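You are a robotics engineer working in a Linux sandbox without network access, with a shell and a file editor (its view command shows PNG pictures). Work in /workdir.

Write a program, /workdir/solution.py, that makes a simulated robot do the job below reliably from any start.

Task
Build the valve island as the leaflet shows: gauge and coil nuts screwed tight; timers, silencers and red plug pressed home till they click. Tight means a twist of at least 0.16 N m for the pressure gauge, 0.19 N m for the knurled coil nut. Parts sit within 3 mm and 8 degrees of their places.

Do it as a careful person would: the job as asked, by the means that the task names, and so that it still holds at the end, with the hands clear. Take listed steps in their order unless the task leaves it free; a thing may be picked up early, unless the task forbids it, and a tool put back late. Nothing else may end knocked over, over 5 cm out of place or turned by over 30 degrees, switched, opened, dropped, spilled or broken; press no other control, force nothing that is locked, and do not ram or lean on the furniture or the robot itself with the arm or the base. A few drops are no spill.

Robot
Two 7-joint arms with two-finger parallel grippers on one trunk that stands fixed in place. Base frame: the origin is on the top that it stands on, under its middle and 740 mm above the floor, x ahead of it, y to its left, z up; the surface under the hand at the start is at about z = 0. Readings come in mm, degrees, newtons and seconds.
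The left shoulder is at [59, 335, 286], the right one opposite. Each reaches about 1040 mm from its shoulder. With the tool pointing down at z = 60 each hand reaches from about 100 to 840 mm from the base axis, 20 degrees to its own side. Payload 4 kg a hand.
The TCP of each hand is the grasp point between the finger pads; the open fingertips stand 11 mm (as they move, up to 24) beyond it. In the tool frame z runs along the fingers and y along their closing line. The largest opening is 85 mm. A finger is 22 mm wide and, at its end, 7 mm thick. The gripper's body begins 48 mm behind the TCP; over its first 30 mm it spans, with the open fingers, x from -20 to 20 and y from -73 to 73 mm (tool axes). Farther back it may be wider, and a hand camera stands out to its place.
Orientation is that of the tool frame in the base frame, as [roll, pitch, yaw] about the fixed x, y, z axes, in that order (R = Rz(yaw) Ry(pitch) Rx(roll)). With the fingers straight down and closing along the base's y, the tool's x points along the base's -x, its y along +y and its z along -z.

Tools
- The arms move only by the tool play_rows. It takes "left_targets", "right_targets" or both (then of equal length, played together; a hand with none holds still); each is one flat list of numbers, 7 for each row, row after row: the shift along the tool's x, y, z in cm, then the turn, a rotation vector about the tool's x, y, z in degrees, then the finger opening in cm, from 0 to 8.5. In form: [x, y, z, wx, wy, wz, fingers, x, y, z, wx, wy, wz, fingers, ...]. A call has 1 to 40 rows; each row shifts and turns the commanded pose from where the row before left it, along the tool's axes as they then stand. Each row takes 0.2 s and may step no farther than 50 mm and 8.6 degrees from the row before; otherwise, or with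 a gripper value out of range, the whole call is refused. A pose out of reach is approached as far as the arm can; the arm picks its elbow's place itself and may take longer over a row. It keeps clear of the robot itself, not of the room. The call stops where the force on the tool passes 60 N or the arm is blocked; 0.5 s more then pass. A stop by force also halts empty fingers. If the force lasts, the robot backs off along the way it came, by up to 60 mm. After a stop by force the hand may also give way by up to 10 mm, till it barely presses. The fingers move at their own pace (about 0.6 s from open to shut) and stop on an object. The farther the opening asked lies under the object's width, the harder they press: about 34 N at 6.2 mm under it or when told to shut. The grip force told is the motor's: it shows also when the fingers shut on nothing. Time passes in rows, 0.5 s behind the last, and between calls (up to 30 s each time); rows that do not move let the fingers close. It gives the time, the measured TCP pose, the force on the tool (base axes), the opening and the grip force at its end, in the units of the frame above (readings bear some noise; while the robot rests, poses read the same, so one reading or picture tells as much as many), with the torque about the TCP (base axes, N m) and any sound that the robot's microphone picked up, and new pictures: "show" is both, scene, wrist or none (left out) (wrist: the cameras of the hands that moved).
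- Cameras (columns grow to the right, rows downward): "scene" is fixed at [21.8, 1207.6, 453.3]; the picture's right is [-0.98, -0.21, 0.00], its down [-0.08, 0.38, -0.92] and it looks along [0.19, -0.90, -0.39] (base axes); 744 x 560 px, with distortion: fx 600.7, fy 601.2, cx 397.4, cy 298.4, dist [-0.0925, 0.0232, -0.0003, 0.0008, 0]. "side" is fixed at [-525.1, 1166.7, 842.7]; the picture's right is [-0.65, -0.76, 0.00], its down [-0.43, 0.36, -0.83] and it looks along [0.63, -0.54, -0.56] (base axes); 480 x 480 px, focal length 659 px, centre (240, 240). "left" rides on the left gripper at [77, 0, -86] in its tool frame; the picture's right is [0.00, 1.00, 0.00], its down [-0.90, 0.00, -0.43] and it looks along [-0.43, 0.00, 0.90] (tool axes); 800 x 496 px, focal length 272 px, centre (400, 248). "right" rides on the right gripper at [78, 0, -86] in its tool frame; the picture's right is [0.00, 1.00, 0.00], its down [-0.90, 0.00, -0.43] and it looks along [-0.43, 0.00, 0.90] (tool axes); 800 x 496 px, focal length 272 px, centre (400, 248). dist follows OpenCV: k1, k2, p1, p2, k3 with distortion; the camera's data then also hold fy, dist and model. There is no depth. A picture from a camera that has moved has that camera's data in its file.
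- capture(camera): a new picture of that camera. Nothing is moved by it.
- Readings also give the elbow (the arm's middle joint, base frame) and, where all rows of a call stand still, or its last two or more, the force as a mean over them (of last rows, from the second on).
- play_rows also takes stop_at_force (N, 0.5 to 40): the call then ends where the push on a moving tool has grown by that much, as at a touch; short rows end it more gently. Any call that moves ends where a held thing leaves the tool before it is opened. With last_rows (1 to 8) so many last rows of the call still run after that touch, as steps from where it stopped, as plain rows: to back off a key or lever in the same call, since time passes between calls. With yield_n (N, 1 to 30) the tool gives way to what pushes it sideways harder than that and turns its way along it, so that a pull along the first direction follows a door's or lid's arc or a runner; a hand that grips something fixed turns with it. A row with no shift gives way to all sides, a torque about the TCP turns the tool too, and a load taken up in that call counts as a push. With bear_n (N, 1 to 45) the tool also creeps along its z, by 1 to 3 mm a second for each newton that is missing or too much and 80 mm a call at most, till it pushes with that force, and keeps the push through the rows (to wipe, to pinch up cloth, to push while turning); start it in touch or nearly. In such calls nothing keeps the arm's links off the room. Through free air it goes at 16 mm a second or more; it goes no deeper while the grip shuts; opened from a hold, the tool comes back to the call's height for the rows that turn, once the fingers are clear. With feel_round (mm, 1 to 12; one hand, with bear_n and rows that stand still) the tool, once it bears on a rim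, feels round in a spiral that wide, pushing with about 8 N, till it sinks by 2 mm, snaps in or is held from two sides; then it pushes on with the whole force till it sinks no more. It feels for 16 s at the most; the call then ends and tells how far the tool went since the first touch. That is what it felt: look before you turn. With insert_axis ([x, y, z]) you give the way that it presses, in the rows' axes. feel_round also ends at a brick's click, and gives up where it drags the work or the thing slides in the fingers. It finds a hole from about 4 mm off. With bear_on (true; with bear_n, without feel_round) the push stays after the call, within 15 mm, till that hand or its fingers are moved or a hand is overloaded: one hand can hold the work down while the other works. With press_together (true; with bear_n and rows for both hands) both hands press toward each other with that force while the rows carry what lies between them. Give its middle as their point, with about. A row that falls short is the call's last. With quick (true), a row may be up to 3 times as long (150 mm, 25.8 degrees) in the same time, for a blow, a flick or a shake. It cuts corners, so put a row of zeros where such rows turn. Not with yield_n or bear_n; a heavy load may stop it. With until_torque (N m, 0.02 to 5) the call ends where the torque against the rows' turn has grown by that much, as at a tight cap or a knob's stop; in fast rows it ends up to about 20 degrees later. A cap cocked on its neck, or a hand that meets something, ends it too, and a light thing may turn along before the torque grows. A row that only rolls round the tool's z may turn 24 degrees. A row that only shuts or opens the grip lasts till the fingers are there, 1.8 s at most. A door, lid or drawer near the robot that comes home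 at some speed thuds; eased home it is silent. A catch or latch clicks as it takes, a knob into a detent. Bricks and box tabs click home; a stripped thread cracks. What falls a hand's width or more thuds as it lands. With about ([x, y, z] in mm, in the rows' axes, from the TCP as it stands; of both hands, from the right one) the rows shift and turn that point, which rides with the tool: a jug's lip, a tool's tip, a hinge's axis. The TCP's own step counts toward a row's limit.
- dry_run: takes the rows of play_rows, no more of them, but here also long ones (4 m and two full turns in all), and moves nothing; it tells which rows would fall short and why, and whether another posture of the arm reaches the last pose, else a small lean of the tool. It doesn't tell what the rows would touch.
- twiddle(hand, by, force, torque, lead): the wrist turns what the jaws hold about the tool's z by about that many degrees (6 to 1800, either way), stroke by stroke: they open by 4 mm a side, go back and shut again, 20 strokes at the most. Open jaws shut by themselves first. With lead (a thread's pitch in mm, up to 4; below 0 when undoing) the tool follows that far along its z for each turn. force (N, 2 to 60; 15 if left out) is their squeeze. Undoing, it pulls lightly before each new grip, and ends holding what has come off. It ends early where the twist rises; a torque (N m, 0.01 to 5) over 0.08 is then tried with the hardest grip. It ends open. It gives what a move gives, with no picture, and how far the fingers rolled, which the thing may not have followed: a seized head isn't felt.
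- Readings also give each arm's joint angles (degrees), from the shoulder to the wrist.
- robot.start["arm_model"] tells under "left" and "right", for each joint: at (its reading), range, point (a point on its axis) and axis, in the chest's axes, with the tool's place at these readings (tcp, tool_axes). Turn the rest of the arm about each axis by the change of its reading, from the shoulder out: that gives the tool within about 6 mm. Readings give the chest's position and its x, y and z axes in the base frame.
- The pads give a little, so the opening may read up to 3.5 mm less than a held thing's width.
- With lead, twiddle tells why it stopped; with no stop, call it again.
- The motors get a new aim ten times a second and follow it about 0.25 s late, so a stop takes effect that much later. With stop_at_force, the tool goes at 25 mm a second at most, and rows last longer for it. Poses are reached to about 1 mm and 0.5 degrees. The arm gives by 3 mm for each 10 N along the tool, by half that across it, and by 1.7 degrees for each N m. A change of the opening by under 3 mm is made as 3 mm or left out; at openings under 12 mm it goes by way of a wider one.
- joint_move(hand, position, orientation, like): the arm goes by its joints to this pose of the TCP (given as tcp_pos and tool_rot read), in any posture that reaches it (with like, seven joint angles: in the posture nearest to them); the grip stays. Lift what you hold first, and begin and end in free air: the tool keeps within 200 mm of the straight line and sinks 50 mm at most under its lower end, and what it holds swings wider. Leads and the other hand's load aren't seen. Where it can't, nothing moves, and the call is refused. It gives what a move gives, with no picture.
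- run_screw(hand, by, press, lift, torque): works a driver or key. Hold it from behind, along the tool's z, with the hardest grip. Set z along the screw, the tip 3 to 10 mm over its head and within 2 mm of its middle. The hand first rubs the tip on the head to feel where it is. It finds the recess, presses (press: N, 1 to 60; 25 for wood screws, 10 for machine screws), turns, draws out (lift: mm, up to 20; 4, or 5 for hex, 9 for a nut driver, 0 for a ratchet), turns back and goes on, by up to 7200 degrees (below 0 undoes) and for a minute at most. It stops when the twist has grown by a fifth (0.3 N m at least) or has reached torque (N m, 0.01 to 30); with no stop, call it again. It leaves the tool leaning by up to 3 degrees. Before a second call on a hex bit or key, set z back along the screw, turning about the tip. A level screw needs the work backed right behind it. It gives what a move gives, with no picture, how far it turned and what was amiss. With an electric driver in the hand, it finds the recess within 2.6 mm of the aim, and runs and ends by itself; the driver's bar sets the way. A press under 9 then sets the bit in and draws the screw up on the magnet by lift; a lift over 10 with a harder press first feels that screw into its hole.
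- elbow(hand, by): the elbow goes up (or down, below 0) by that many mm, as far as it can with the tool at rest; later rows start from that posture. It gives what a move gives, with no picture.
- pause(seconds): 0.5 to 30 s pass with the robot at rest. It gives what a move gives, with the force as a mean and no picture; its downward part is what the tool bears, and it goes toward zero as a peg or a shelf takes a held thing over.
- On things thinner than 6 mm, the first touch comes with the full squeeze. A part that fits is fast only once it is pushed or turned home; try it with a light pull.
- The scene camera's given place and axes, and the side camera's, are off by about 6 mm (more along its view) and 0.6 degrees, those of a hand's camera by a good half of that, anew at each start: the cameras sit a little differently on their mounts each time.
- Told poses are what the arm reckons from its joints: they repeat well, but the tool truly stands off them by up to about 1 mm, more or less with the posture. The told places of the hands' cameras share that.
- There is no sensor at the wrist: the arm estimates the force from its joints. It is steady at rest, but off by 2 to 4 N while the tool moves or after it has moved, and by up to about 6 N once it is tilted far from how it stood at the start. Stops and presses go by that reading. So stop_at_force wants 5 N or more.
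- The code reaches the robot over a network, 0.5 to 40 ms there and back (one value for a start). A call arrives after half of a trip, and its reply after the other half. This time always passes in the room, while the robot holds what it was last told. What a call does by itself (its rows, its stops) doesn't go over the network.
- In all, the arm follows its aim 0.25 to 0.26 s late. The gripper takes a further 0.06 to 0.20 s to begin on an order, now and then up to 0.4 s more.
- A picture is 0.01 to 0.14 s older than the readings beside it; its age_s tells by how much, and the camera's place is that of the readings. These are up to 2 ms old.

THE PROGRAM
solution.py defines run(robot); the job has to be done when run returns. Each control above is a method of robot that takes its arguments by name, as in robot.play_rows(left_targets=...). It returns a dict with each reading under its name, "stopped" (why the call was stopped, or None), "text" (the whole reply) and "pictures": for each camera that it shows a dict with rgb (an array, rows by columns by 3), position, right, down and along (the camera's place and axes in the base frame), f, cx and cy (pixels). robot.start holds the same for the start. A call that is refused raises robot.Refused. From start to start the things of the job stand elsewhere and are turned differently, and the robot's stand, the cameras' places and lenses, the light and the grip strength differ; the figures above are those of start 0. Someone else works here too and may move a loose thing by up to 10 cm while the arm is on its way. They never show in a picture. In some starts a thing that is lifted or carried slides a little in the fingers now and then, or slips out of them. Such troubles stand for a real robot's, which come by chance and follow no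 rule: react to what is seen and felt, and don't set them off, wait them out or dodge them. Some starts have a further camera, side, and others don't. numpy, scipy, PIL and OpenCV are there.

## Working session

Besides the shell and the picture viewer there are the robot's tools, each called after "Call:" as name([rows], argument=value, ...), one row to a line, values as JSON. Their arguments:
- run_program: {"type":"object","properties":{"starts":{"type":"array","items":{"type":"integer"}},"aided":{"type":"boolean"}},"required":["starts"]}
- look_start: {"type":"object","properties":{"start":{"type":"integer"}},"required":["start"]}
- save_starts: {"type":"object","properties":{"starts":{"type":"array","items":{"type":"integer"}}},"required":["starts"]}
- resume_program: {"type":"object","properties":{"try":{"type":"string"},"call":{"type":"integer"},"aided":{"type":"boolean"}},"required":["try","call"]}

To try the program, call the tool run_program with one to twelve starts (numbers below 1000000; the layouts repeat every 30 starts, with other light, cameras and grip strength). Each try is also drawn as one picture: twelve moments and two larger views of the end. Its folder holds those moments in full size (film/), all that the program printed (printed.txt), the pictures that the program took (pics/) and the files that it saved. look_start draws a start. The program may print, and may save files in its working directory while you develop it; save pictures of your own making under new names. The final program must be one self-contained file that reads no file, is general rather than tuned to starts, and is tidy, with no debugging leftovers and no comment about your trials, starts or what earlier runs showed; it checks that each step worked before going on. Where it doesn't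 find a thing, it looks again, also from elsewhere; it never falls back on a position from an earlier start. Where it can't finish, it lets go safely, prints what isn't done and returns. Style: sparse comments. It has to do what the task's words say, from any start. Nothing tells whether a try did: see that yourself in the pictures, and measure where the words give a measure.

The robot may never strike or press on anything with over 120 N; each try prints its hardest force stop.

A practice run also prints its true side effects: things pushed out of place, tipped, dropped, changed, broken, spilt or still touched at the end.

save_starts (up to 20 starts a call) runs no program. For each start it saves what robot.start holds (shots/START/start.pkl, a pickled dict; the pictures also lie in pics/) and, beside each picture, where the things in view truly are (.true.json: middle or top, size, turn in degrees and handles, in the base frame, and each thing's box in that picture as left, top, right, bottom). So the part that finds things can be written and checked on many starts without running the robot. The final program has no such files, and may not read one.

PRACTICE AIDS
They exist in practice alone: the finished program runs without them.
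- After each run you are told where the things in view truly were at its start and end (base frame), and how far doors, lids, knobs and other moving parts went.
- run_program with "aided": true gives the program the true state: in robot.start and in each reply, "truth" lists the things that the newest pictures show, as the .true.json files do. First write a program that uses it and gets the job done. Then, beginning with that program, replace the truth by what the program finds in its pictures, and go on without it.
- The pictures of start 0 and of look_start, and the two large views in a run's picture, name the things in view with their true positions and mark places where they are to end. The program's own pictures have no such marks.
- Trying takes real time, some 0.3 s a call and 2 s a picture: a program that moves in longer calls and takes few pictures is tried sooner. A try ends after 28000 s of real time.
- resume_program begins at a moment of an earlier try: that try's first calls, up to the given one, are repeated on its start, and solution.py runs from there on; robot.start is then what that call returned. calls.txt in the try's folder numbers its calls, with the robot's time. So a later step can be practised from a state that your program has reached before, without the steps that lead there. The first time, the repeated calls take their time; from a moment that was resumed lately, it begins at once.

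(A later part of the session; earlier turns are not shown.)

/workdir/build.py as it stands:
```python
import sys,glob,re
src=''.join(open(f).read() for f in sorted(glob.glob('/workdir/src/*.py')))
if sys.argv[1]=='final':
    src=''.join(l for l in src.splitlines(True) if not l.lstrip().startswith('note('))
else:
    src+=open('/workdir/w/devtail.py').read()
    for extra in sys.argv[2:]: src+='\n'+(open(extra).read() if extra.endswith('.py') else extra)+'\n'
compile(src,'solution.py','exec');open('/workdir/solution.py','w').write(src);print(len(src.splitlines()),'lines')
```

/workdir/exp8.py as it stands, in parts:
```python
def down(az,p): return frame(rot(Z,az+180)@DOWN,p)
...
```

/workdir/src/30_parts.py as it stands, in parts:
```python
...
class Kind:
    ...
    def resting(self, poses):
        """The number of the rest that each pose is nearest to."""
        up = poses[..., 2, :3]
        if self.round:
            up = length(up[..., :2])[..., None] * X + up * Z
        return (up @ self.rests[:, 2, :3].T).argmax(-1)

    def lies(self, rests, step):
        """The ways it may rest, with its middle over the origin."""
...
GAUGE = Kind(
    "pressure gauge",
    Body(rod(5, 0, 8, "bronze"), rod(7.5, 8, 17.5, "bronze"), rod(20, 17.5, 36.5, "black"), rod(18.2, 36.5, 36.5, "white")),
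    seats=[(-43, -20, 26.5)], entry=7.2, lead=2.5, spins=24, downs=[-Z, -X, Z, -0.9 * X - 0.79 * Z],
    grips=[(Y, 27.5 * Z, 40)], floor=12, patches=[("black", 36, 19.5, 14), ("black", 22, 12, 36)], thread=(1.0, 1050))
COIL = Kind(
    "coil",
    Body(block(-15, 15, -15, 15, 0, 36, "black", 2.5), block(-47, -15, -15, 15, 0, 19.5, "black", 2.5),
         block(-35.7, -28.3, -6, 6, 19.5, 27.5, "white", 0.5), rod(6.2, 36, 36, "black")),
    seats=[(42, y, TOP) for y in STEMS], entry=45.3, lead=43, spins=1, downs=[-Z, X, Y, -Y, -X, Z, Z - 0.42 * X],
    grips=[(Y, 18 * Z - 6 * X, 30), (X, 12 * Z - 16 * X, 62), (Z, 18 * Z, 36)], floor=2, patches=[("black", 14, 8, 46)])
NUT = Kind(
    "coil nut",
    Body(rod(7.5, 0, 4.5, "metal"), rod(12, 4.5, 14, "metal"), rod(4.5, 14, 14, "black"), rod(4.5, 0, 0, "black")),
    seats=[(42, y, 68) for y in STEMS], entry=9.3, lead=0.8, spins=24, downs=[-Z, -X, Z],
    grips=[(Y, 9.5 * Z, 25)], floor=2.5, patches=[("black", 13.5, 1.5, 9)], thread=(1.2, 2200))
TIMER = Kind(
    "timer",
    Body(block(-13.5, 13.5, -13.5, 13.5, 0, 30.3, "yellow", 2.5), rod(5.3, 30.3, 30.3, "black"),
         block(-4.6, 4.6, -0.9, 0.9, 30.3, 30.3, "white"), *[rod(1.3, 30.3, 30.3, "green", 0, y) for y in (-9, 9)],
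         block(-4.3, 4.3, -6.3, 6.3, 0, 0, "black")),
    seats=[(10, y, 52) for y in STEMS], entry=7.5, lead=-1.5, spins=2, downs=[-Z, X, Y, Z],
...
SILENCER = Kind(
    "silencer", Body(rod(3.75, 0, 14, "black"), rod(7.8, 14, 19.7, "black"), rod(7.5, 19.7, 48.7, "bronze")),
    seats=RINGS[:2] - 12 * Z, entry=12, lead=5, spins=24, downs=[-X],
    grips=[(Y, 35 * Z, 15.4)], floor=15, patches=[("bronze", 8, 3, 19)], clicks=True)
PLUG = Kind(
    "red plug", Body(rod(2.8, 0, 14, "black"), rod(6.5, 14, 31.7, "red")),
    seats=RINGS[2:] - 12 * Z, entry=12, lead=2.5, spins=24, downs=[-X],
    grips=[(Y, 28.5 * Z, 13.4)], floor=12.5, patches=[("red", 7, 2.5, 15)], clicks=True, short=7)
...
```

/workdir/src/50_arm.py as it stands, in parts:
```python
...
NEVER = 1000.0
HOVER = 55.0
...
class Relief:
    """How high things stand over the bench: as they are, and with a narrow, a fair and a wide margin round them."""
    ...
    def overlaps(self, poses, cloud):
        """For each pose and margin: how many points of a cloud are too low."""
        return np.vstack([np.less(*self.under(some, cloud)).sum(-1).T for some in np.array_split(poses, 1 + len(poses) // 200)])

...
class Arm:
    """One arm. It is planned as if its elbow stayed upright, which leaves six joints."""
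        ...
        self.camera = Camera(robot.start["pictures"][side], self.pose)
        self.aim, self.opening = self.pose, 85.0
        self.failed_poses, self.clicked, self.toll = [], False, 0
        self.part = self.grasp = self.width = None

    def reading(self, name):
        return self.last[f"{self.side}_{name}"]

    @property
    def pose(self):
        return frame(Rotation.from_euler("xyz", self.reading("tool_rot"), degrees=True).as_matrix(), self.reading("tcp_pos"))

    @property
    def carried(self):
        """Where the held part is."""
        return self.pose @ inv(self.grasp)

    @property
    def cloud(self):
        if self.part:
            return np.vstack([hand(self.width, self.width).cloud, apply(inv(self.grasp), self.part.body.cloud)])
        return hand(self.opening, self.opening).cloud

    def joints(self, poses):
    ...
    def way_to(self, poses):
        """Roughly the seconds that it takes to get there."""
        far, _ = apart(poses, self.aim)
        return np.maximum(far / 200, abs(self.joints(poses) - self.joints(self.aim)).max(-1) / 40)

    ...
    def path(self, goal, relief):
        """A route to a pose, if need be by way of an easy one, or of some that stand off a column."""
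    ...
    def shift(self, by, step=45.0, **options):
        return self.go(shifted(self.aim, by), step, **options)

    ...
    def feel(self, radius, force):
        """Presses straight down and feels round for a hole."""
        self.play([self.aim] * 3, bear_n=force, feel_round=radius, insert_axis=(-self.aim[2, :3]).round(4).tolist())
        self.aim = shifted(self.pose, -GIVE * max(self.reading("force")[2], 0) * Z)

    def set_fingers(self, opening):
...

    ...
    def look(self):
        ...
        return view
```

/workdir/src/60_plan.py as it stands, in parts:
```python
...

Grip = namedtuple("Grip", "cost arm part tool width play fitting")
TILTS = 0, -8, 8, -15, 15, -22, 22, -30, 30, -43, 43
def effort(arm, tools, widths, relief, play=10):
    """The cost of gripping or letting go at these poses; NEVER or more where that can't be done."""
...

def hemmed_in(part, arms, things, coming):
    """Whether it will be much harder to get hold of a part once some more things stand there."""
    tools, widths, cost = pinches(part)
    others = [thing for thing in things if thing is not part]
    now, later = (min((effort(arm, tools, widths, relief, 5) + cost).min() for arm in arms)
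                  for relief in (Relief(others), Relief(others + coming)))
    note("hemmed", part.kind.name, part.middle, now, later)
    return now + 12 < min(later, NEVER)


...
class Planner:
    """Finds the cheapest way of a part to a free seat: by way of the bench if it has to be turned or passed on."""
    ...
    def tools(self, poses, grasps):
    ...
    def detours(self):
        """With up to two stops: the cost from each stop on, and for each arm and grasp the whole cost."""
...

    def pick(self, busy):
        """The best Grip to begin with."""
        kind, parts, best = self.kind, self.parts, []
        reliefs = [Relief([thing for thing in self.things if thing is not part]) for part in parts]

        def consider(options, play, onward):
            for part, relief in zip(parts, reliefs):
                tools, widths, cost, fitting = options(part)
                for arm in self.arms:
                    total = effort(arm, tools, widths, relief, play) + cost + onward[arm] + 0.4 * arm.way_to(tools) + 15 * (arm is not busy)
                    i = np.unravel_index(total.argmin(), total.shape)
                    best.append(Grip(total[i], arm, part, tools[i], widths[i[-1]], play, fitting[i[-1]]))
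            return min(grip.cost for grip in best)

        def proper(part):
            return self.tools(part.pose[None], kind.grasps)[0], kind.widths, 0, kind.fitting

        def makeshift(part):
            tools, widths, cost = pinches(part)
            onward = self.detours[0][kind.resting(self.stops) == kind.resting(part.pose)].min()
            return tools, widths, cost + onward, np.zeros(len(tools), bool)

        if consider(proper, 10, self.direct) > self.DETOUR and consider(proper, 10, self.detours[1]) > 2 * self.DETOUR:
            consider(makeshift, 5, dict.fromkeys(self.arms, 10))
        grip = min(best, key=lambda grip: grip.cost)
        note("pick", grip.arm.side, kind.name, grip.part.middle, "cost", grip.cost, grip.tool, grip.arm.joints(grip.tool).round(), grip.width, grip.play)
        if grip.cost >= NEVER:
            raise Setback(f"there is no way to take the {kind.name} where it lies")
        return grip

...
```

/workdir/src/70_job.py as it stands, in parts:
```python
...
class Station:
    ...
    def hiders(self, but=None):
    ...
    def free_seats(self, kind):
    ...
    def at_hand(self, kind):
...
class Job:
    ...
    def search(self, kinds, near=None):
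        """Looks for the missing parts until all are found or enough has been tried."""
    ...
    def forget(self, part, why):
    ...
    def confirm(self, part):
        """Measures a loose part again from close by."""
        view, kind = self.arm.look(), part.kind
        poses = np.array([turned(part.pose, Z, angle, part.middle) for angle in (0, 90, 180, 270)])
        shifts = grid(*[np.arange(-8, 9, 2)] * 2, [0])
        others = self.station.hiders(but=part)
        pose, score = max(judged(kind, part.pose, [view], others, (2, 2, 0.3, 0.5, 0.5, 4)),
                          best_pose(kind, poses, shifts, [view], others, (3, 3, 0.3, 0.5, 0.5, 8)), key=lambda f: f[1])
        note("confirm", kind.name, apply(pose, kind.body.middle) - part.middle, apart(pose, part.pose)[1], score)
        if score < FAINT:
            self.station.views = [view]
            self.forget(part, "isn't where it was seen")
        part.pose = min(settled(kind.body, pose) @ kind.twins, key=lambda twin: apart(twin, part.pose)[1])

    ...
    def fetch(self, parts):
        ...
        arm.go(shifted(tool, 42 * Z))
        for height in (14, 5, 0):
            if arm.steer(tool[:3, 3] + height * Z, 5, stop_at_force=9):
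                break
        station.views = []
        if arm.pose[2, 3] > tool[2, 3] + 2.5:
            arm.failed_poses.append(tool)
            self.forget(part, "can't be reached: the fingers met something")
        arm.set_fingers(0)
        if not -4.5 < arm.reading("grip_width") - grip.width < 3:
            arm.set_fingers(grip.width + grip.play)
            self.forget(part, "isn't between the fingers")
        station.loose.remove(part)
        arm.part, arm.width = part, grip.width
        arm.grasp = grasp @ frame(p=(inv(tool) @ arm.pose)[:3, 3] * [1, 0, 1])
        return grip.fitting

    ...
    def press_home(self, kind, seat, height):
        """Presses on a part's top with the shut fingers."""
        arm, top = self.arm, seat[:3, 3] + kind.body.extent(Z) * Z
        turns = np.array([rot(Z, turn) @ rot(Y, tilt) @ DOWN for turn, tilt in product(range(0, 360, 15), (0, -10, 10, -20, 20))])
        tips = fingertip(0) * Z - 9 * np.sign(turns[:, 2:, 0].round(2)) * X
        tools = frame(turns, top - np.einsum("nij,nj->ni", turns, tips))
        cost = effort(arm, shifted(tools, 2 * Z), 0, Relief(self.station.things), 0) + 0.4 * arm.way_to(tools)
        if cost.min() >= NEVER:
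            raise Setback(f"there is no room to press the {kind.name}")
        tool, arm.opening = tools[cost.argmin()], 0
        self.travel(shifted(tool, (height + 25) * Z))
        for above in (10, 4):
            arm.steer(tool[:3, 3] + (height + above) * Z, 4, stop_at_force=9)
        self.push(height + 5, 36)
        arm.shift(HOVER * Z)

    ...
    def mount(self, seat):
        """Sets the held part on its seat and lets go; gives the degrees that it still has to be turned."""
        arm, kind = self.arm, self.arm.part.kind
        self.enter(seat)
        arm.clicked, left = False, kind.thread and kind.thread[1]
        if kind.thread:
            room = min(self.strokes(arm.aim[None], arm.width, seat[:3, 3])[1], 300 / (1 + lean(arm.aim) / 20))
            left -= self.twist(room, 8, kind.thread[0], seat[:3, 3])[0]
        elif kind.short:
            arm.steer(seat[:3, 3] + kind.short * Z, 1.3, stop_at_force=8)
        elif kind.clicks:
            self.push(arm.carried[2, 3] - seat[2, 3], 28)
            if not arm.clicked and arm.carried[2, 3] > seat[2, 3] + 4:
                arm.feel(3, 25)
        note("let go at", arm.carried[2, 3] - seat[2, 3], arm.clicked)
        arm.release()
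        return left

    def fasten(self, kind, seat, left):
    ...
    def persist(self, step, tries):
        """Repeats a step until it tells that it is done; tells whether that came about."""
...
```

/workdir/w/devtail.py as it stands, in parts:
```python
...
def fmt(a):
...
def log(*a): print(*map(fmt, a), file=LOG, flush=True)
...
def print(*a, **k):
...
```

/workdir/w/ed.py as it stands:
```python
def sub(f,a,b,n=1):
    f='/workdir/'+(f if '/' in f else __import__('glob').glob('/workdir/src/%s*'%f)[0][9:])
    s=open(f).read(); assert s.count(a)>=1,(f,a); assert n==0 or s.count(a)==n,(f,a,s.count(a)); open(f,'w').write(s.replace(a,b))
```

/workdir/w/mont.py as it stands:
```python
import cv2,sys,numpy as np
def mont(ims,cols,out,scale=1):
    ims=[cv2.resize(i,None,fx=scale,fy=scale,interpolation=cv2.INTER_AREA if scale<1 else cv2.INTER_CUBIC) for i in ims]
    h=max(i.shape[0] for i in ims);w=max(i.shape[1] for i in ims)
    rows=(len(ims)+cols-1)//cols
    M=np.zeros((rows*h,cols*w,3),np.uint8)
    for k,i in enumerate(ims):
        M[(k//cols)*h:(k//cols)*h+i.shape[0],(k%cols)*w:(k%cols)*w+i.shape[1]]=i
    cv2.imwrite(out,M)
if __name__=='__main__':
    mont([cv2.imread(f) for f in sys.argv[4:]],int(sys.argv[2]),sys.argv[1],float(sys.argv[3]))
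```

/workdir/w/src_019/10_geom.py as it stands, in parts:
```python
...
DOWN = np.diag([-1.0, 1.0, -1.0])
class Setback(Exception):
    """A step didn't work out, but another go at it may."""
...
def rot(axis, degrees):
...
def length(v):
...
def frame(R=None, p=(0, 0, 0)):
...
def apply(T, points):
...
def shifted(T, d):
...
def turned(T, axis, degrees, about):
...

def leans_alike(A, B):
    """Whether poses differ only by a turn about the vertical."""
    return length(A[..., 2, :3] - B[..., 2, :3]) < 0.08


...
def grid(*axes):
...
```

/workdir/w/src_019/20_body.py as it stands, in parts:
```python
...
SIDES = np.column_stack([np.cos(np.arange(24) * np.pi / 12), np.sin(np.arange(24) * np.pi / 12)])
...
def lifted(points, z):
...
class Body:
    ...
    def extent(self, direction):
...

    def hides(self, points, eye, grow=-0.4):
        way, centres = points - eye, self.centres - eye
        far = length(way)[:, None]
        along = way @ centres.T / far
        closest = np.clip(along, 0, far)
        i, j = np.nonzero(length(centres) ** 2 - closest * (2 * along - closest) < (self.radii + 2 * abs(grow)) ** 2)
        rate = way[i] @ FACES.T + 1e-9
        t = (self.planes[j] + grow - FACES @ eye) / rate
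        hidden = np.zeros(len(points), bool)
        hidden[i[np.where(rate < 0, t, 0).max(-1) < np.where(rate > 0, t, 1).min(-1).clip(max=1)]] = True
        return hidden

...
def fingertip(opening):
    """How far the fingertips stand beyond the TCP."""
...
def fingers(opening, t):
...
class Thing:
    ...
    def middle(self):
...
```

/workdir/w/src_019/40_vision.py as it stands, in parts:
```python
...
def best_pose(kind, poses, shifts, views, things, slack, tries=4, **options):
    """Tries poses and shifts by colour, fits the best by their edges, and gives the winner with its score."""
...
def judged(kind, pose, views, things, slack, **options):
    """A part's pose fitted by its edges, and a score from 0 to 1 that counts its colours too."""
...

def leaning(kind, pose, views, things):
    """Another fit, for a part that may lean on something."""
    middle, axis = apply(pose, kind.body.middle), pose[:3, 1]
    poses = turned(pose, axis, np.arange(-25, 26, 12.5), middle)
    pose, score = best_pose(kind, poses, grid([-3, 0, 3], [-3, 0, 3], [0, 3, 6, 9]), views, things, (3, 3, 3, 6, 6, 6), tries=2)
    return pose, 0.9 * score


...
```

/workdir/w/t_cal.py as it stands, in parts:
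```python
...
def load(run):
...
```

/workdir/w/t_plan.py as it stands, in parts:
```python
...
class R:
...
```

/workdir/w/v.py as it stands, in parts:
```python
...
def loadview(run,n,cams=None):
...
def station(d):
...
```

```bash
cd /workdir && cat > w/e2.py <<'E'
exec(open('w/ed.py').read())
sub('10','''def leans_alike(A, B):
    """Whether poses differ only by a turn about the vertical."""
    return length(A[..., 2, :3] - B[..., 2, :3]) < 0.08
''','''def lean(tools):
    """How far the fingers are from pointing straight down."""
    return np.degrees(np.arccos(np.clip(-tools[..., 2, 2], -1, 1)))
''')
sub('70','''        """Measures a loose part again from close by."""
        view, kind = self.arm.look(), part.kind
        poses = np.array([turned(part.pose, Z, angle, part.middle) for angle in (0, 90, 180, 270)])
        shifts = grid(*[np.arange(-8, 9, 2)] * 2, [0])
        others = self.station.hiders(but=part)
        pose, score = max(judged(kind, part.pose, [view], others, (2, 2, 0.3, 0.5, 0.5, 4)),
                          best_pose(kind, poses, shifts, [view], others, (3, 3, 0.3, 0.5, 0.5, 8)), key=lambda f: f[1])
''','''        """Measures a loose part again from close by, and which side it rests on."""
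        view, kind = self.arm.look(), part.kind
        pose, score = refit(part, view, self.station.hiders(but=part))
''')
sub('40','''def leaning(''','''def refit(part, view, things):
    """A better pose for a part that is known roughly, and its score. Of rests that look alike, the usual one is believed."""
    kind, slack, shifts = part.kind, (3, 3, 0.3, 0.5, 0.5, 8), grid(*[np.arange(-8, 9, 2)] * 2, [0])
    place = part.middle * [1, 1, 0] + apply(part.pose, kind.body.corners)[..., 2].min() * Z
    found = [judged(kind, part.pose, [view], things, (2, 2, 0.3, 0.5, 0.5, 4)),
             best_pose(kind, turned(part.pose, Z, np.arange(0, 360, 90), part.middle), shifts, [view], things, slack)]
    for number in set(range(len(kind.rests))) - {kind.resting(part.pose)}:
        pose, score = best_pose(kind, shifted(kind.lies(kind.rests[[number]], 15), place), shifts, [view], things, slack, tries=3)
        found.append((pose, 0.9 * score))
    note("  rests", *[f"{kind.resting(f[0])}:{f[1]:.2f}" for f in found])
    return max(found, key=lambda f: f[1] * (1 if kind.resting(f[0]) else 1.15))


def leaning(''')
E
python w/e2.py; cat > w/t_rest.py <<'E'
exec(open('/workdir/w/v.py').read())
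import re,io,contextlib
NAME={'pressure gauge':GAUGE,'black solenoid coil':COIL,'knurled coil nut':NUT,'yellow cycle timer':TIMER,'bronze silencer':SILENCER,'red blanking plug':PLUG}
LAST=[]
def note(*a,quiet=False):
    if a[0]=='  rests': LAST[:]=a[1:]
for run in sys.argv[1:]:
    L=open(f'runs/{run}/log.txt').read().split('\n');n=None;pick=None
    for l in L:
        if l.startswith('pick'): pick=np.array(eval(re.search(r'\[[^]]*\]',l).group(0)))
        if l.startswith('view'): n=int(l.split()[1])
        if l.startswith('confirm') and not re.search('silencer|plug',l):
            v=loadview(run,n);S=station(v.d);part=min(S.loose,key=lambda p:length(p.middle-pick))
            t=time.time();pose,score=refit(part,v,S.hiders(but=part));m=apply(pose,part.body.middle)
            T=[o for o in v.d['truth'] or [] if NAME.get(o['name']) is part.kind]
            o=min(T,key=lambda o:length(m-o['centre'])) if T else None
            tilt=np.degrees(np.arccos(pose[2,2].clip(-1,1)))
            bad=o is None or abs(tilt-o['tilt'])>20 or length((m-o['centre'])[:2])>6
            sc=[float(x.split(':')[1]) for x in LAST];k=[x.split(':')[0] for x in LAST];w=str(part.kind.resting(pose))
            rival=max([s for s,kk in zip(sc,k) if kk!=w]+[0])
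            if bad or rival>0.8*score or w!=k[0]: print(run,n,part.kind.name,'BAD'*bad,'tilt %.0f'%tilt,o and o['tilt'],*LAST,'%.1fs'%(time.time()-t),flush=True)
E
nproc; for g in "0 1 4" "7 8 12" "13 14 17" "21 27 28"; do (python w/t_rest.py $(for s in $g; do echo 019_start$s; done) > /tmp/r_${g// /_}.txt 2>&1 &) ; done; sleep 100; cat /tmp/r_*.txt
```

```text
2
Traceback (most recent call last):
  File "/workdir/w/t_rest.py", line 21, in <module>
    if bad or rival>0.8*score or w!=k[0]: print(run,n,part.kind.name,'BAD'*bad,'tilt %.0f'%tilt,o and o['tilt'],*LAST,'%.1fs'%(time.time()-t),flush=True)
                                                                     ~~~~~^~~~
TypeError: can't multiply sequence by non-int of type 'numpy.bool'
Traceback (most recent call last):
  File "/workdir/w/t_rest.py", line 21, in <module>
    if bad or rival>0.8*score or w!=k[0]: print(run,n,part.kind.name,'BAD'*bad,'tilt %.0f'%tilt,o and o['tilt'],*LAST,'%.1fs'%(time.time()-t),flush=True)
                                                                     ~~~~~^~~~
TypeError: can't multiply sequence by non-int of type 'numpy.bool'
```

```bash
cd /workdir && pkill -f t_rest; sed -i "s/'BAD'\*bad/'BAD'*bool(bad)/" w/t_rest.py; export OMP_NUM_THREADS=1 OPENBLAS_NUM_THREADS=1; for g in "0 1 4 7 8 12" "13 14 17 21 27 28"; do python w/t_rest.py $(for s in $g; do echo 019_start$s; done) > /tmp/q_${g// /_}.txt 2>&1 & done; wait; cat /tmp/q_*.txt
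```

```text
019_start0 16 coil BAD tilt 0 0 0:0.00 0:0.00 1:0.00 2:0.00 3:0.00 4:0.00 5:0.00 6:0.00 0.5s
019_start27 12 pressure gauge BAD tilt 1 180 0:0.00 0:0.00 1:0.00 2:0.00 3:0.00 0.2s
019_start27 41 timer  tilt 1 0 3:0.45 3:0.51 0:0.64 1:0.29 2:0.28 0.2s
019_start27 42 timer  tilt 0 0 3:0.51 3:0.51 0:0.61 1:0.19 2:0.19 0.2s
019_start27 44 timer  tilt 0 0 3:0.47 3:0.47 0:0.63 1:0.31 2:0.30 0.2s
019_start27 45 timer  tilt 0 0 3:0.48 3:0.47 0:0.56 1:0.22 2:0.21 0.2s
019_start27 47 timer  tilt 0 0 3:0.46 3:0.47 0:0.60 1:0.31 2:0.30 0.2s
019_start27 48 timer  tilt 0 0 3:0.43 3:0.44 0:0.51 1:0.19 2:0.18 0.2s
019_start27 49 timer  tilt 0 0 3:0.47 3:0.47 0:0.63 1:0.31 2:0.30 0.2s
019_start27 51 timer  tilt 90 90 2:0.66 2:0.66 0:0.24 1:0.59 3:0.27 0.2s
```

```bash
cd /workdir && cat > w/e3.py <<'E'
exec(open('w/ed.py').read())
sub('60','Grip = namedtuple("Grip", "cost arm part tool width play fitting")','Grip = namedtuple("Grip", "cost arm part tool width play fitting pull", defaults=[None])')
sub('60','''def hemmed_in(''','''def touches(point):
    """Poses that put the shut fingertips down on a point."""
    turns = np.array([rot(Z, turn) @ rot(Y, tilt) @ DOWN for turn, tilt in product(range(0, 360, 15), (0, -10, 10, -20, 20))])
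    tips = fingertip(0) * Z - 9 * np.sign(turns[:, 2:, 0].round(2)) * X
    return frame(turns, point - np.einsum("nij,nj->ni", turns, tips))


def hemmed_in(''')
sub('60','    return now + 12 < min(later, NEVER)\n','    return min(now, 200) + 12 < later\n')
sub('60','''    def pick(self, busy):''','''    def drag(self, part, relief):
        """The best Grip that only draws a part into the open, with the shut fingertips on its top."""
        skin = apply(part.pose, part.body.skin(part.body.radius / 7)[0])
        tools, axis, found = touches(skin[skin[:, 2] > skin[:, 2].max() - 1].mean(0)), part.pose[:3, 2], []
        rolls = part.kind.round and abs(axis[2]) < 0.7
        for pull in 40 * lifted(SIDES, 0):
            way = shifted(part.pose, np.outer((0.15, 0.4, 0.7, 1), pull) + 2 * Z)
            room = np.sqrt(relief.overlaps(way, part.body.cloud))
            onward = min(np.min(effort(arm, self.tools(way[-1:], self.kind.grasps), self.kind.widths, relief) + self.detours[1][arm])
                         for arm in self.arms)
            common = 2 * self.DETOUR + min(onward, 200) + NEVER * room[:, 0].any() + room[-1].sum() + rolls * length(np.cross(axis, pull))
            for arm in self.arms:
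                cost = np.max([effort(arm, shifted(tools, share * pull), 0, relief, 0) for share in (0, 0.5, 1)], 0)
                cost += common + rolls * lean(tools) * abs(tools[:, :3, 1] @ axis) + 0.4 * arm.way_to(tools)
                found.append(Grip(cost.min(), arm, part, tools[cost.argmin()], 0, 0, False, pull))
        return min(found, key=lambda grip: grip.cost)

    def pick(self, busy):''')
sub('60','''            consider(makeshift, 5, dict.fromkeys(self.arms, 10))
''','''            if consider(makeshift, 5, dict.fromkeys(self.arms, 10)) > 3 * self.DETOUR:
                best += map(self.drag, parts, reliefs)
''')
sub('60','grip.arm.joints(grip.tool).round(), grip.width, grip.play)','grip.arm.joints(grip.tool).round(), grip.pull, grip.width, grip.play)')
sub('70','''        arm.set_fingers(0)
        if not -4.5''','''        if grip.pull is not None:
            arm.shift(-5 * Z, 1.2, stop_at_force=6)
            arm.shift(grip.pull, 3, bear_n=7)
            self.forget(part, "was out of the fingers' reach, and has been drawn into the open")
        arm.set_fingers(0)
        if not -4.5''')
sub('70','''        arm, top = self.arm, seat[:3, 3] + kind.body.extent(Z) * Z
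        turns = np.array([rot(Z, turn) @ rot(Y, tilt) @ DOWN for turn, tilt in product(range(0, 360, 15), (0, -10, 10, -20, 20))])
        tips = fingertip(0) * Z - 9 * np.sign(turns[:, 2:, 0].round(2)) * X
        tools = frame(turns, top - np.einsum("nij,nj->ni", turns, tips))
''','''        arm, tools = self.arm, touches(seat[:3, 3] + kind.body.extent(Z) * Z)
''')
sub('70','''                arm.feel(3, 25)
''','''                arm.feel(3, 25)
            if not arm.clicked and arm.carried[2, 3] > seat[2, 3] + kind.entry - 2.5:
                arm.shift(15 * Z)
                raise Setback(f"the {kind.name} doesn't go in")
''')
E
python w/e3.py; grep -n 'SIDES =' src/*; cat > w/t3.py <<'E'
__name__='x'
exec(open('/workdir/w/t_plan.py').read())
exec(open('/workdir/w/v.py').read())
VERBOSE=1
for run,call,kind in (('019_start13',357,SILENCER),('019_start13',27,SILENCER),('019_start1',None,PLUG),('019_start1',-1,PLUG)):
    st=int(run.split('start')[1]);rb=R(st);arms=[Arm(rb,s) for s in ('left','right')];arms[0].toll=8
    cs=sorted(int(f.split('state')[1][:-4]) for f in glob.glob(f'runs/{run}/state*.pkl'));print(cs[:4],cs[-3:])
    d=pickle.load(open(f'runs/{run}/state{cs[-1] if call==-1 else call if call in cs else cs[2]}.pkl','rb'))
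    if call==27: d=loadview(run,13).d['state']
    for a,m in zip(arms,d['aims']): a.aim,a.opening=m
    S=station(dict(state=d));t=time.time()
    parts=S.at_hand(kind)
    if call==27: parts=[p for p in parts if p.middle[0]<150]
    P=Planner(parts,S.free_seats(kind),S.base,arms,S.things);G=P.pick(arms[1])
    arm=G.arm;arm.opening=G.width+G.play
    print('path',arm.path(shifted(G.tool,HOVER*Z),Relief(S.things)) is not None,'%.1fs'%(time.time()-t))
    g=P.drag(parts[0],P.relief);print('drag',g.cost,fmt(g.tool),g.pull)
E
python w/t3.py
```

```text
src/20_body.py:5:SIDES = np.column_stack([np.cos(np.arange(24) * np.pi / 12), np.sin(np.arange(24) * np.pi / 12)])
[0, 21, 36, 59] [357, 358, 360]
pick right silencer [170.06, 338.73, 7.77] cost 98.83 <[170.1, 338.7, 27.3] z[0.0, 0.0, -1.0] x[0.76, -0.65, 0.0]> [81.0, 67.0, 45.0, 0.0, 68.0, 121.0] None 16 5
path True 2.3s
drag 1297.98317721018 <[175.0, 334.6, 40.1] z[0.0, 0.0, -1.0] x[-1.0, 0.0, 0.0]> [-34.64  20.     0.  ]
[0, 21, 36, 59] [357, 358, 360]
pick right silencer [138.13, 301.27, 7.88] cost 147.15 <[139.9, 301.2, 31.7] z[-0.37, 0.07, -0.93] x[0.91, -0.17, -0.37]> [72.0, 62.0, 59.0, 24.0, 64.0, 71.0] None 49 5
path True 1.1s
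drag 399.4449460187255 <[138.6, 307.6, 41.8] z[-0.33, 0.09, -0.94] x[0.91, -0.24, -0.34]> [-10.35 -38.64   0.  ]
[0, 15, 44, 69] [390, 407, 424]
pick right red plug [334.91, 220.26, 6.5] cost 128.41 <[338.8, 226.1, 37.4] z[0.0, 0.0, -1.0] x[1.0, -0.0, 0.0]> [63.0, 57.0, 64.0, 0.0, 58.0, 63.0] [20.0, 34.64, 0.0] 0 0
path True 2.8s
drag 128.41287661357308 <[338.8, 226.1, 37.4] z[0.0, 0.0, -1.0] x[1.0, -0.0, 0.0]> [20.   34.64  0.  ]
[0, 15, 44, 69] [390, 407, 424]
pick right red plug [334.91, 220.26, 6.5] cost 180.03 <[338.8, 226.1, 37.4] z[0.0, 0.0, -1.0] x[-1.0, 0.0, 0.0]> [63.0, 57.0, 64.0, 0.0, 58.0, -117.0] [34.64, 20.0, 0.0] 0 0
path True 2.7s
drag 180.027644153489 <[338.8, 226.1, 37.4] z[0.0, 0.0, -1.0] x[-1.0, 0.0, 0.0]> [34.64 20.    0.  ]
```

```bash
cd /workdir && cat > /tmp/x.py <<'E'
RESUME=('019_start1',15)
Job.build = lambda self: self.persist(self.make_way, 5)
E
python build.py dev /tmp/x.py
```

```text
1680 lines
```

Call:
resume_program(try="019_start1", call=15, aided=true)

```text
start 1: the program ran to its end; ended at 146 s after 55 calls; force stops 0; side effects: none; picture: runs/020_start1/film.png
truly, at the start (base frame, mm): black solenoid coil middle [109.0, 98.0, 18.0], turned 115.0 degrees; black solenoid coil middle [438.0, 30.0, 18.0], turned 177.0 degrees; black solenoid coil middle [449.0, 136.0, 18.0], turned -104.0 degrees; bronze silencer middle [176.0, 344.0, 8.0], turned -68.0 degrees; bronze silencer middle [148.0, 216.0, 8.0], turned 5.0 degrees; red blanking plug middle [336.0, 220.0, 7.0], turned -124.0 degrees; pressure gauge middle [281.0, 447.0, 20.0], turned 179.0 degrees; knurled coil nut middle [178.0, -87.0, 7.0], turned 107.0 degrees; yellow cycle timer middle [368.0, 150.0, 15.0], turned 57.0 degrees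; knurled coil nut middle [325.0, 74.0, 7.0], turned 92.0 degrees; yellow cycle timer middle [212.0, 77.0, 15.0], turned -4.0 degrees; knurled coil nut middle [267.0, 30.0, 7.0], turned 166.0 degrees; yellow cycle timer middle [409.0, 296.0, 15.0], turned -26.0 degrees; brass thumb nut middle [392.0, -100.0, 7.0], turned 180.0 degrees; brass anvil middle [331.0, -115.0, 8.0], turned -90.0 degrees; blue riser middle [270.0, -132.0, 32.0], turned -90.0 degrees
truly, at the end (base frame, mm): black solenoid coil middle [109.0, 98.0, 18.0], turned 115.0 degrees; black solenoid coil middle [438.0, 30.0, 18.0], turned 177.0 degrees; black solenoid coil middle [449.0, 136.0, 18.0], turned -104.0 degrees; bronze silencer middle [176.0, 344.0, 8.0], turned -68.0 degrees; bronze silencer middle [148.0, 216.0, 8.0], turned 5.0 degrees; red blanking plug middle [346.0, 231.0, 16.0], turned 47.0 degrees; pressure gauge middle [281.0, 447.0, 20.0], turned 179.0 degrees; knurled coil nut middle [178.0, -87.0, 7.0], turned 107.0 degrees; yellow cycle timer middle [368.0, 150.0, 15.0], turned 57.0 degrees; knurled coil nut middle [325.0, 74.0, 7.0], turned 92.0 degrees; yellow cycle timer middle [212.0, 77.0, 15.0], turned -4.0 degrees; knurled coil nut middle [267.0, 30.0, 7.0], turned 166.0 degrees; yellow cycle timer middle [409.0, 296.0, 15.0], turned -26.0 degrees; small green gauge cup middle [392.0, -546.0, 38.0], turned -90.0 degrees; clamp sleeve middle [314.0, -580.0, 30.0], turned -90.0 degrees; clamp sleeve middle [314.0, -635.0, 30.0], turned -90.0 degrees
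Trying again: the red plug was out of the fingers' reach, and has been drawn into the open.
Trying again: the red plug was out of the fingers' reach, and has been drawn into the open.
Not done: 1 of 1, pressure gauge.
Not done: 3 of 3, coil.
Not done: 3 of 3, coil nut.
Not done: 3 of 3, timer.
Not done: 2 of 2, silencer.
Not done: 1 of 1, red plug.
```

```bash
cd /workdir && grep -v -E 'judged|^     |^   +places' runs/020_start1/log.txt | cut -c1-210
```

```text
== checkpoint 15 fitted 0 cpu 0
   . 16 t27 r n6 [126.4,53.4,119.4] e [0.5,-0.8,0.3] 0.4 F [-0.2,0.7,-0.3] Tz 0.07 w 85.20 q [51,39,-30,99,4,60,131]
view 1 <[126.4, 53.4, 119.4] z[-0.3, -0.17, -0.94] x[-0.81, -0.47, 0.35]> [0.07,-0.07,0.03] [0.96,-0.05,-0.06]
   . 18 t29 r n7 [328.7,214.1,198.3] e [-0.6,-0.0,0.0] 0.2 F [0.5,1.1,-3.2] Tz -0.09 w 85.20 q [49,57,-21,40,0,94,118]
view 2 <[328.7, 214.1, 198.3] z[-0.35, 0.0, -0.94] x[-0.94, -0.0, 0.35]> [0.06,-0.08,0.01] [0.76,0.23,0.07]
   . 20 t32 r n12 [241.3,327.2,119.5] e [1.4,0.1,0.3] 0.4 F [0.6,0.3,-1.0] Tz 0.00 w 85.20 q [74,47,4,73,-13,41,26]
view 3 <[241.3, 327.2, 119.5] z[0.0, 0.34, -0.94] x[0.0, 0.94, 0.34]> [-0.03,-0.02,0.02] [0.48,1.09,0.03]
found pressure gauge [280.77,448.07,14.56] <[280.5, 429.8, 15.0] z[0.02, 1.0, -0.02] x[-0.0, 0.02, 1.0]> 0.44
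found coil [447.76,134.71,18.17] <[463.2, 130.5, 0.2] z[0.0, 0.01, 1.0] x[0.97, -0.25, 0.0]> 0.55
found coil [109.02,97.69,18.02] <[94.5, 90.9, 0.0] z[0.0, 0.0, 1.0] x[-0.9, -0.43, 0.0]> 0.50
found coil nut [323.87,73.31,7.01] <[323.9, 73.3, 0.0] z[0.0, -0.0, 1.0] x[1.0, 0.0, -0.0]> 0.64
found coil nut [265.15,29.69,7.02] <[265.1, 29.7, 0.0] z[0.0, -0.0, 1.0] x[1.0, -0.0, -0.0]> 0.63
found coil nut [176.65,-87.93,7.03] <[176.6, -87.9, 0.0] z[0.0, -0.0, 1.0] x[1.0, 0.0, -0.0]> 0.57
found timer [366.65,149.03,15.21] <[366.7, 149.0, 0.1] z[-0.0, -0.0, 1.0] x[-0.84, 0.54, -0.0]> 0.62
found timer [211.5,76.13,15.18] <[211.5, 76.2, 0.0] z[0.0, -0.0, 1.0] x[0.08, 1.0, 0.0]> 0.55
found timer [407.15,296.11,15.23] <[407.2, 296.1, 0.1] z[-0.0, 0.0, 1.0] x[0.45, 0.89, -0.0]> 0.54
found silencer [148.11,216.3,7.79] <[123.8, 214.2, 7.8] z[1.0, 0.09, -0.0] x[0.0, 0.0, 1.0]> 0.53
found silencer [174.75,344.48,7.79] <[166.0, 367.2, 7.8] z[0.36, -0.93, -0.0] x[0.0, -0.0, 1.0]> 0.41
found red plug [334.93,219.33,6.5] <[325.9, 206.3, 6.5] z[0.57, 0.82, 0.0] x[-0.0, -0.0, 1.0]> 0.59
   . 22 t44 r n13 [423.5,15.0,142.4] e [0.6,0.5,0.1] 0.4 F [-0.8,1.3,-0.4] Tz -0.08 w 85.20 q [51,44,26,77,-26,77,-21]
view 4 <[423.5, 15.0, 142.4] z[-0.26, 0.01, -0.97] x[0.97, 0.0, -0.26]> [0.15,0.08,0.01] [2.04,1.31,-0.55]
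   . 24 t48 r n16 [102.7,-62.8,197.4] e [0.2,-0.6,-0.8] 0.4 F [1.3,3.3,-1.3] Tz 0.24 w 85.20 q [56,-4,-5,137,-28,39,80]
view 5 <[102.7, -62.8, 197.4] z[-0.17, 0.3, -0.94] x[-0.48, 0.81, 0.34]> [-0.05,0.0,0.04] [0.34,0.64,0.07]
   . 26 t52 r n20 [58.2,211.7,141.7] e [0.4,0.2,-0.5] 0.5 F [0.6,2.2,-0.2] Tz 0.09 w 85.20 q [83,35,-18,95,28,43,124]
view 6 <[58.2, 211.7, 141.7] z[0.13, 0.22, -0.97] x[-0.49, -0.84, -0.25]> [0.05,-0.04,0.05] [0.89,-0.69,-0.59]
found coil [437.27,29.66,18.2] <[436.4, 13.8, 0.1] z[-0.0, -0.01, 1.0] x[-0.06, -1.0, -0.01]> 0.49
hemmed red plug [334.93,219.33,6.5] 74.78 1006.17
pick right red plug [334.93,219.33,6.5] cost 128.85 <[338.9, 225.1, 37.4] z[0.0, 0.0, -1.0] x[-1.0, 0.0, 0.0]> [63.0,57.0,65.0,0.0,58.0,-117.0] [20.0,34.64,0.0] 0 0
   . 28 t70 r n36 [339.3,226.1,91.8] e [0.4,1.0,-0.6] 0.3 F [1.6,-0.8,0.1] Tz 0.03 w 0.00 q [60,54,-7,62,6,65,114]
view 7 <[339.3, 226.1, 91.8] z[-0.0, 0.0, -1.0] x[-1.0, -0.0, 0.0]> [0.02,-0.02,0.01] [0.44,0.03,0.17]
  rests 0:0.47 0:0.47
confirm red plug [0.54,0.65,0.01] 0.61 0.47
   . 30 t70 r n1 [339.4,226.2,78.4] e [-0.1,0.5,-1.0] 0.4 F [-0.3,0.4,-0.5] Tz 0.07 w 0.00 q [60,55,-7,62,6,63,113]
   . 31 t72 r n6 [339.2,225.4,51.7] e [-0.3,-0.3,0.3] 0.4 F [0.3,0.0,-0.4] Tz 0.05 w 0.00 q [60,57,-7,64,7,60,113]
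   . 32 t73 r n2 [339.5,226.0,41.7] e [-0.0,0.3,-0.7] 0.4 F [-0.5,1.0,-0.3] Tz 0.06 w 0.00 q [60,58,-7,64,7,59,112]
   . 33 t74 r n1 [339.6,225.1,38.1] e [0.1,-0.6,0.7] 0.4 F [0.2,0.0,1.0] Tz 0.06 w 0.00 q [60,58,-7,64,7,59,112]
   . 34 t75 r n5 [339.7,226.4,37.9] e [0.2,0.7,5.5] 0.4 F [0.0,-0.5,0.5] Tz 0.06 w 0.00 q [60,58,-7,64,7,59,112] STOP the force on the tool changed by as 
   . 35 t78 r n14 [359.3,260.4,24.1] e [-0.4,-0.6,-13.8] 0.2 F [-2.5,-4.8,8.2] Tz 0.01 w 0.00 q [60,65,-7,51,7,65,113]
trouble 
!! Trying again: the red plug was out of the fingers' reach, and has been drawn into the open.
   . 36 t80 r n2 [359.1,260.5,73.9] e [-0.2,0.1,-5.2] 0.2 F [-0.6,2.6,-0.7] Tz -0.05 w 0.00 q [60,61,-8,49,7,70,113]
== checkpoint 36 fitted 0 cpu 20
   . 37 t82 r n5 [271.8,214.1,139.3] e [0.0,-0.0,0.7] 0.4 F [0.3,0.1,0.6] Tz -0.04 w 0.00 q [64,46,-10,69,8,65,106]
view 8 <[271.8, 214.1, 139.3] z[0.0, -0.0, -1.0] x[-1.0, 0.01, -0.0]> [0.03,-0.05,0.03] [0.21,0.17,-0.51]
   . 39 t84 r n5 [126.6,54.0,118.8] e [0.7,-0.2,-0.3] 0.4 F [-1.0,-0.5,-1.1] Tz -0.08 w 0.00 q [54,38,-25,99,1,60,134]
view 9 <[126.6, 54.0, 118.8] z[-0.29, -0.17, -0.94] x[-0.81, -0.48, 0.34]> [0.03,-0.07,0.03] [1.23,-0.15,-0.04]
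   . 41 t87 r n16 [240.2,327.3,118.1] e [0.3,0.2,-1.1] 0.4 F [-0.2,0.6,-1.0] Tz 0.01 w 0.00 q [78,48,11,73,-22,42,32]
view 10 <[240.2, 327.3, 118.1] z[0.0, 0.34, -0.94] x[0.0, 0.94, 0.34]> [0.01,0.04,0.01] [0.56,1.08,-0.32]
   . 43 t90 r n2 [240.5,313.9,198.0] e [0.6,-1.1,-0.3] 0.3 F [1.5,-0.3,-0.8] Tz 0.15 w 0.00 q [78,41,12,71,-19,51,30]
view 11 <[240.5, 313.9, 198.0] z[0.0, 0.34, -0.94] x[0.0, 0.94, 0.34]> [0.06,0.02,0.02] [0.52,1.11,-0.15]
   . 45 t94 r n13 [424.2,16.0,142.2] e [1.3,1.5,-0.1] 0.5 F [-0.3,0.8,-0.7] Tz 0.02 w 0.00 q [55,46,34,77,-31,80,-17]
view 12 <[424.2, 16.0, 142.2] z[-0.26, 0.0, -0.97] x[0.96, 0.01, -0.26]> [0.1,0.02,0.03] [2.17,1.17,-0.49]
   . 47 t98 r n20 [125.2,-23.8,118.5] e [0.0,-0.3,-0.6] 0.4 F [0.4,1.3,-0.9] Tz 0.02 w 0.00 q [46,21,-16,130,-27,33,112]
view 13 <[125.2, -23.8, 118.5] z[-0.29, 0.17, -0.94] x[-0.82, 0.47, 0.34]> [0.0,-0.01,0.04] [0.58,0.29,-0.04]
found red plug [336.58,220.28,6.5] <[327.9, 207.0, 6.5] z[0.55, 0.84, 0.0] x[-0.0, -0.0, 1.0]> 0.52
hemmed red plug [336.58,220.28,6.5] 72.54 1006.17
pick right red plug [336.58,220.28,6.5] cost 127.79 <[340.4, 226.1, 37.4] z[0.0, 0.0, -1.0] x[-1.0, 0.0, 0.0]> [63.0,58.0,64.0,0.0,58.0,-117.0] [20.0,34.64,0.0] 0 0
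   . 49 t106 r n12 [340.3,227.6,92.1] e [-0.1,1.5,-0.3] 0.2 F [1.4,0.9,-1.0] Tz -0.03 w 0.00 q [61,54,-4,61,4,65,115]
view 14 <[340.3, 227.6, 92.1] z[-0.0, -0.0, -1.0] x[-1.0, -0.0, 0.0]> [-0.04,-0.09,-0.0] [0.23,0.09,-0.45]
  rests 0:0.54 0:0.54
confirm red plug [0.08,-1.96,0.03] 0.03 0.54
   . 51 t107 r n1 [340.8,225.1,78.8] e [0.3,0.9,-0.6] 0.2 F [1.3,-0.4,0.2] Tz 0.05 w 0.00 q [61,55,-4,62,4,64,115]
   . 52 t109 r n6 [339.8,224.0,50.4] e [-0.7,-0.2,-1.0] 0.3 F [-0.9,0.9,-0.1] Tz 0.10 w 0.00 q [61,57,-5,64,4,60,114]
   . 53 t110 r n2 [340.7,224.4,42.8] e [0.2,0.2,0.4] 0.3 F [-0.2,0.7,-0.4] Tz 0.04 w 0.00 q [61,57,-5,64,4,59,114]
   . 54 t111 r n2 [339.9,224.5,37.7] e [-0.6,0.3,0.3] 0.3 F [1.7,0.4,0.8] Tz 0.05 w 0.00 q [61,58,-5,64,4,59,114]
   . 55 t112 r n5 [339.8,224.3,37.7] e [-0.7,0.1,5.3] 0.3 F [1.9,0.1,0.9] Tz 0.03 w 0.00 q [61,58,-5,64,5,59,114] STOP the force on the tool changed by as 
   . 56 t116 r n14 [359.1,259.1,24.1] e [-0.7,0.2,-13.6] 0.1 F [-0.3,-2.5,3.5] Tz 0.04 w 0.00 q [61,64,-5,51,5,65,115]
trouble 
!! Trying again: the red plug was out of the fingers' reach, and has been drawn into the open.
   . 57 t117 r n2 [359.8,259.0,77.1] e [0.7,-0.1,-2.0] 0.1 F [0.0,0.6,-1.5] Tz -0.01 w 0.00 q [61,61,-6,49,5,70,115]
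== checkpoint 57 fitted 0 cpu 28
   . 58 t119 r n5 [271.2,213.6,138.8] e [-0.6,-0.5,0.2] 0.1 F [1.1,0.3,-3.0] Tz -0.06 w 0.00 q [65,46,-7,70,6,65,108]
view 15 <[271.2, 213.6, 138.8] z[0.0, 0.0, -1.0] x[-1.0, -0.0, -0.0]> [0.04,-0.05,-0.0] [0.32,0.16,-0.2]
   . 60 t121 r n5 [126.3,54.7,120.1] e [0.4,0.5,1.0] 0.2 F [0.0,0.1,-1.5] Tz -0.10 w 0.00 q [56,37,-22,99,-1,60,136]
view 16 <[126.3, 54.7, 120.1] z[-0.29, -0.17, -0.94] x[-0.81, -0.47, 0.34]> [0.07,-0.09,0.07] [1.13,0.12,0.09]
   . 62 t124 r n16 [240.7,327.6,117.2] e [0.8,0.5,-2.0] 0.6 F [1.3,-0.5,-0.7] Tz -0.07 w 0.00 q [79,48,14,73,-25,44,35]
view 17 <[240.7, 327.6, 117.2] z[-0.01, 0.33, -0.94] x[0.0, 0.94, 0.33]> [0.05,0.05,0.03] [0.41,0.89,0.1]
   . 64 t127 r n2 [238.4,313.7,198.4] e [-1.5,-1.3,0.1] 0.4 F [0.2,1.6,-0.9] Tz 0.19 w 0.00 q [79,41,15,72,-22,51,32]
view 18 <[238.4, 313.7, 198.4] z[0.0, 0.35, -0.94] x[0.0, 0.94, 0.35]> [0.06,-0.01,0.01] [0.62,1.16,-0.07]
   . 66 t131 r n13 [423.3,14.5,143.5] e [0.4,0.0,1.2] 0.4 F [0.3,1.6,-0.5] Tz -0.05 w 0.00 q [57,46,36,77,-32,80,-17]
view 19 <[423.3, 14.5, 143.5] z[-0.25, -0.0, -0.97] x[0.97, -0.01, -0.25]> [0.18,0.08,0.03] [2.06,0.98,-0.63]
   . 68 t135 r n20 [125.3,-24.6,119.6] e [0.1,-1.1,0.5] 0.2 F [1.9,0.7,-1.6] Tz -0.03 w 0.00 q [47,20,-13,130,-29,34,115]
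view 20 <[125.3, -24.6, 119.6] z[-0.3, 0.17, -0.94] x[-0.81, 0.47, 0.34]> [-0.02,-0.04,0.08] [0.24,0.27,-0.08]
found red plug [340.78,237.9,12.01] <[331.7, 249.4, 18.0] z[0.57, -0.73, -0.38] x[0.23, -0.3, 0.93]> 0.44
hemmed red plug [340.78,237.9,12.01] 15.23 23.63
   . 70 t146 r n24 [354.1,-500.0,399.5] e [-0.2,-0.1,-0.5] 0.1 F [0.6,0.5,-0.9] Tz -0.12 w 0.00 q [8,3,42,87,-2,91,3]
!! Not done: 1 of 1, pressure gauge.
!! Not done: 3 of 3, coil.
!! Not done: 3 of 3, coil nut.
!! Not done: 3 of 3, timer.
!! Not done: 2 of 2, silencer.
!! Not done: 1 of 1, red plug.
```

```bash
cd /workdir && cat > w/e4.py <<'E'
exec(open('w/ed.py').read())
s=open('src/60_plan.py').read()
a=s.index('    def drag(self');b=s.index('    def pick(self')
s=s[:a]+'''    def shove(self, part, relief):
        """The best Grip that only pushes a part elsewhere, with the side of the shut fingers."""
        foot, radius, found = part.foot + 3 * Z, part.body.radius, []
        before = Relief(self.things)
        for way, arm in product(lifted(SIDES, 0), self.arms):
            tools, push = touches(foot - (radius + 16) * way), (radius + 28) * way
            cost = np.max([effort(arm, shifted(tools, share * push), 0, relief if share else before, 0) for share in (0, 0.5, 1)], 0)
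            cost += np.sqrt(relief.overlaps(shifted(part.pose, [25 * way + 2 * Z]), part.body.cloud)) @ (8, 4, 2, 1)
            found.append(Grip(cost.min() + 5 * self.DETOUR, arm, part, tools[cost.argmin()], 0, 0, False, push))
        return min(found, key=lambda grip: grip.cost)

'''+s[b:]
s=s.replace('''> 3 * self.DETOUR:
                best += map(self.drag, parts, reliefs)''','''> 5 * self.DETOUR:
                best += map(self.shove, parts, reliefs)''').replace('fitting pull"','fitting push"').replace('grip.pull','grip.push')
open('src/60_plan.py','w').write(s)
sub('70','''        if grip.pull is not None:
            arm.shift(-5 * Z, 1.2, stop_at_force=6)
            arm.shift(grip.pull, 3, bear_n=7)
            self.forget(part, "was out of the fingers' reach, and has been drawn into the open")
''','''        if grip.push is not None:
            arm.shift(grip.push, 3, stop_at_force=12)
            self.forget(part, "was hemmed in, and has been pushed aside")
''')
sub('20','''    def hides(self, points, eye, grow=-0.4):
        back''','''    @property
    def foot(self):
        """The point under its middle on what it rests on."""
        return self.middle * [1, 1, 0] + apply(self.pose, self.body.corners)[..., 2].min() * Z

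    def hides(self, points, eye, grow=-0.4):
        back''')
sub('40','''    place = part.middle * [1, 1, 0] + apply(part.pose, kind.body.corners)[..., 2].min() * Z
''','')
sub('40','shifted(kind.lies(kind.rests[[number]], 15), place)','shifted(kind.lies(kind.rests[[number]], 15), part.foot)')
sub('30','lead=5, spins=24, downs=[-X],','lead=5, spins=24, downs=[-X, Z],')
sub('30','lead=2.5, spins=24, downs=[-X],','lead=2.5, spins=24, downs=[-X, Z],')
E
python w/e4.py; sed -i 's/g=P.drag(/g=P.shove(/; s/g.pull/g.push/' w/t3.py; python w/t3.py; python - <<'E'
exec(open('/workdir/w/load.py').read())
for k in (SILENCER,PLUG): print(k.name,len(k.grasps),k.rests[:,2,3])
E
grep -n 'limits' src/30*
```

```text
[0, 21, 36, 59] [357, 358, 360]
pick right silencer [170.06, 338.73, 7.77] cost 98.83 <[170.1, 338.7, 27.3] z[0.0, 0.0, -1.0] x[0.76, -0.65, 0.0]> [81.0, 67.0, 45.0, 0.0, 68.0, 121.0] None 16 5
path True 2.9s
drag 229.84773703850928 <[210.2, 349.4, 29.6] z[-0.33, 0.09, -0.94] x[0.91, -0.24, -0.34]> [-51.66 -13.84   0.  ]
[0, 21, 36, 59] [357, 358, 360]
pick right silencer [138.13, 301.27, 7.88] cost 147.15 <[139.9, 301.2, 31.7] z[-0.37, 0.07, -0.93] x[0.91, -0.17, -0.37]> [72.0, 62.0, 59.0, 24.0, 64.0, 71.0] None 49 5
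path True 1.3s
drag 1208.1231056256177 <[167.5, 330.6, 28.0] z[0.0, 0.0, -1.0] x[-1.0, 0.0, 0.0]> [-37.82 -37.82   0.  ]
[0, 15, 44, 69] [390, 407, 424]
pick right red plug [334.91, 220.26, 6.5] cost 234.20 <[339.4, 187.1, 29.2] z[0.17, 0.0, -0.98] x[-0.98, 0.0, -0.17]> [66.0, 52.0, 80.0, -13.0, 45.0, -104.0] [0.0, 45.13, 0.0] 0 0
path True 2.7s
drag 234.20405161354608 <[339.4, 187.1, 29.2] z[0.17, 0.0, -0.98] x[-0.98, 0.0, -0.17]> [ 0.   45.13  0.  ]
[0, 15, 44, 69] [390, 407, 424]
pick right red plug [334.91, 220.26, 6.5] cost 1017.34 <[352.6, 236.6, 26.9] z[-0.55, -0.48, -0.68] x[0.24, 0.69, -0.68]> [57.0, 93.0, 0.0, 15.0, 132.0, 0.0] None 13.40 10
silencer 24 [ 7.8 48.7]
red plug 14 [ 6.5 31.7]
50:        limits = [(unit(down), body.extent(unit(down)) - 2) for down in downs if length(down) == 1]
51:        found = [(self.grasp(closing * sign, middle, width, tilt, limits), width, i == 0)
56:    def grasp(self, closing, middle, width, tilt, limits):
61:        for down, limit in [(-Z, -self.floor)] + [(s * d, v) for d, v in limits for s in ((1, -1) if d[0] and self.round else (1,))]:Traceback (most recent call last):
  File "/workdir/w/t3.py", line 14, in <module>
    P=Planner(parts,S.free_seats(kind),S.base,arms,S.things);G=P.pick(arms[1])
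                                                               ~~~~~~^^^^^^^^^
  File "/workdir/src/60_plan.py", line 158, in pick
    raise Setback(f"there is no way to take the {kind.name} where it lies")
x.Setback: there is no way to take the red plug where it lies
```

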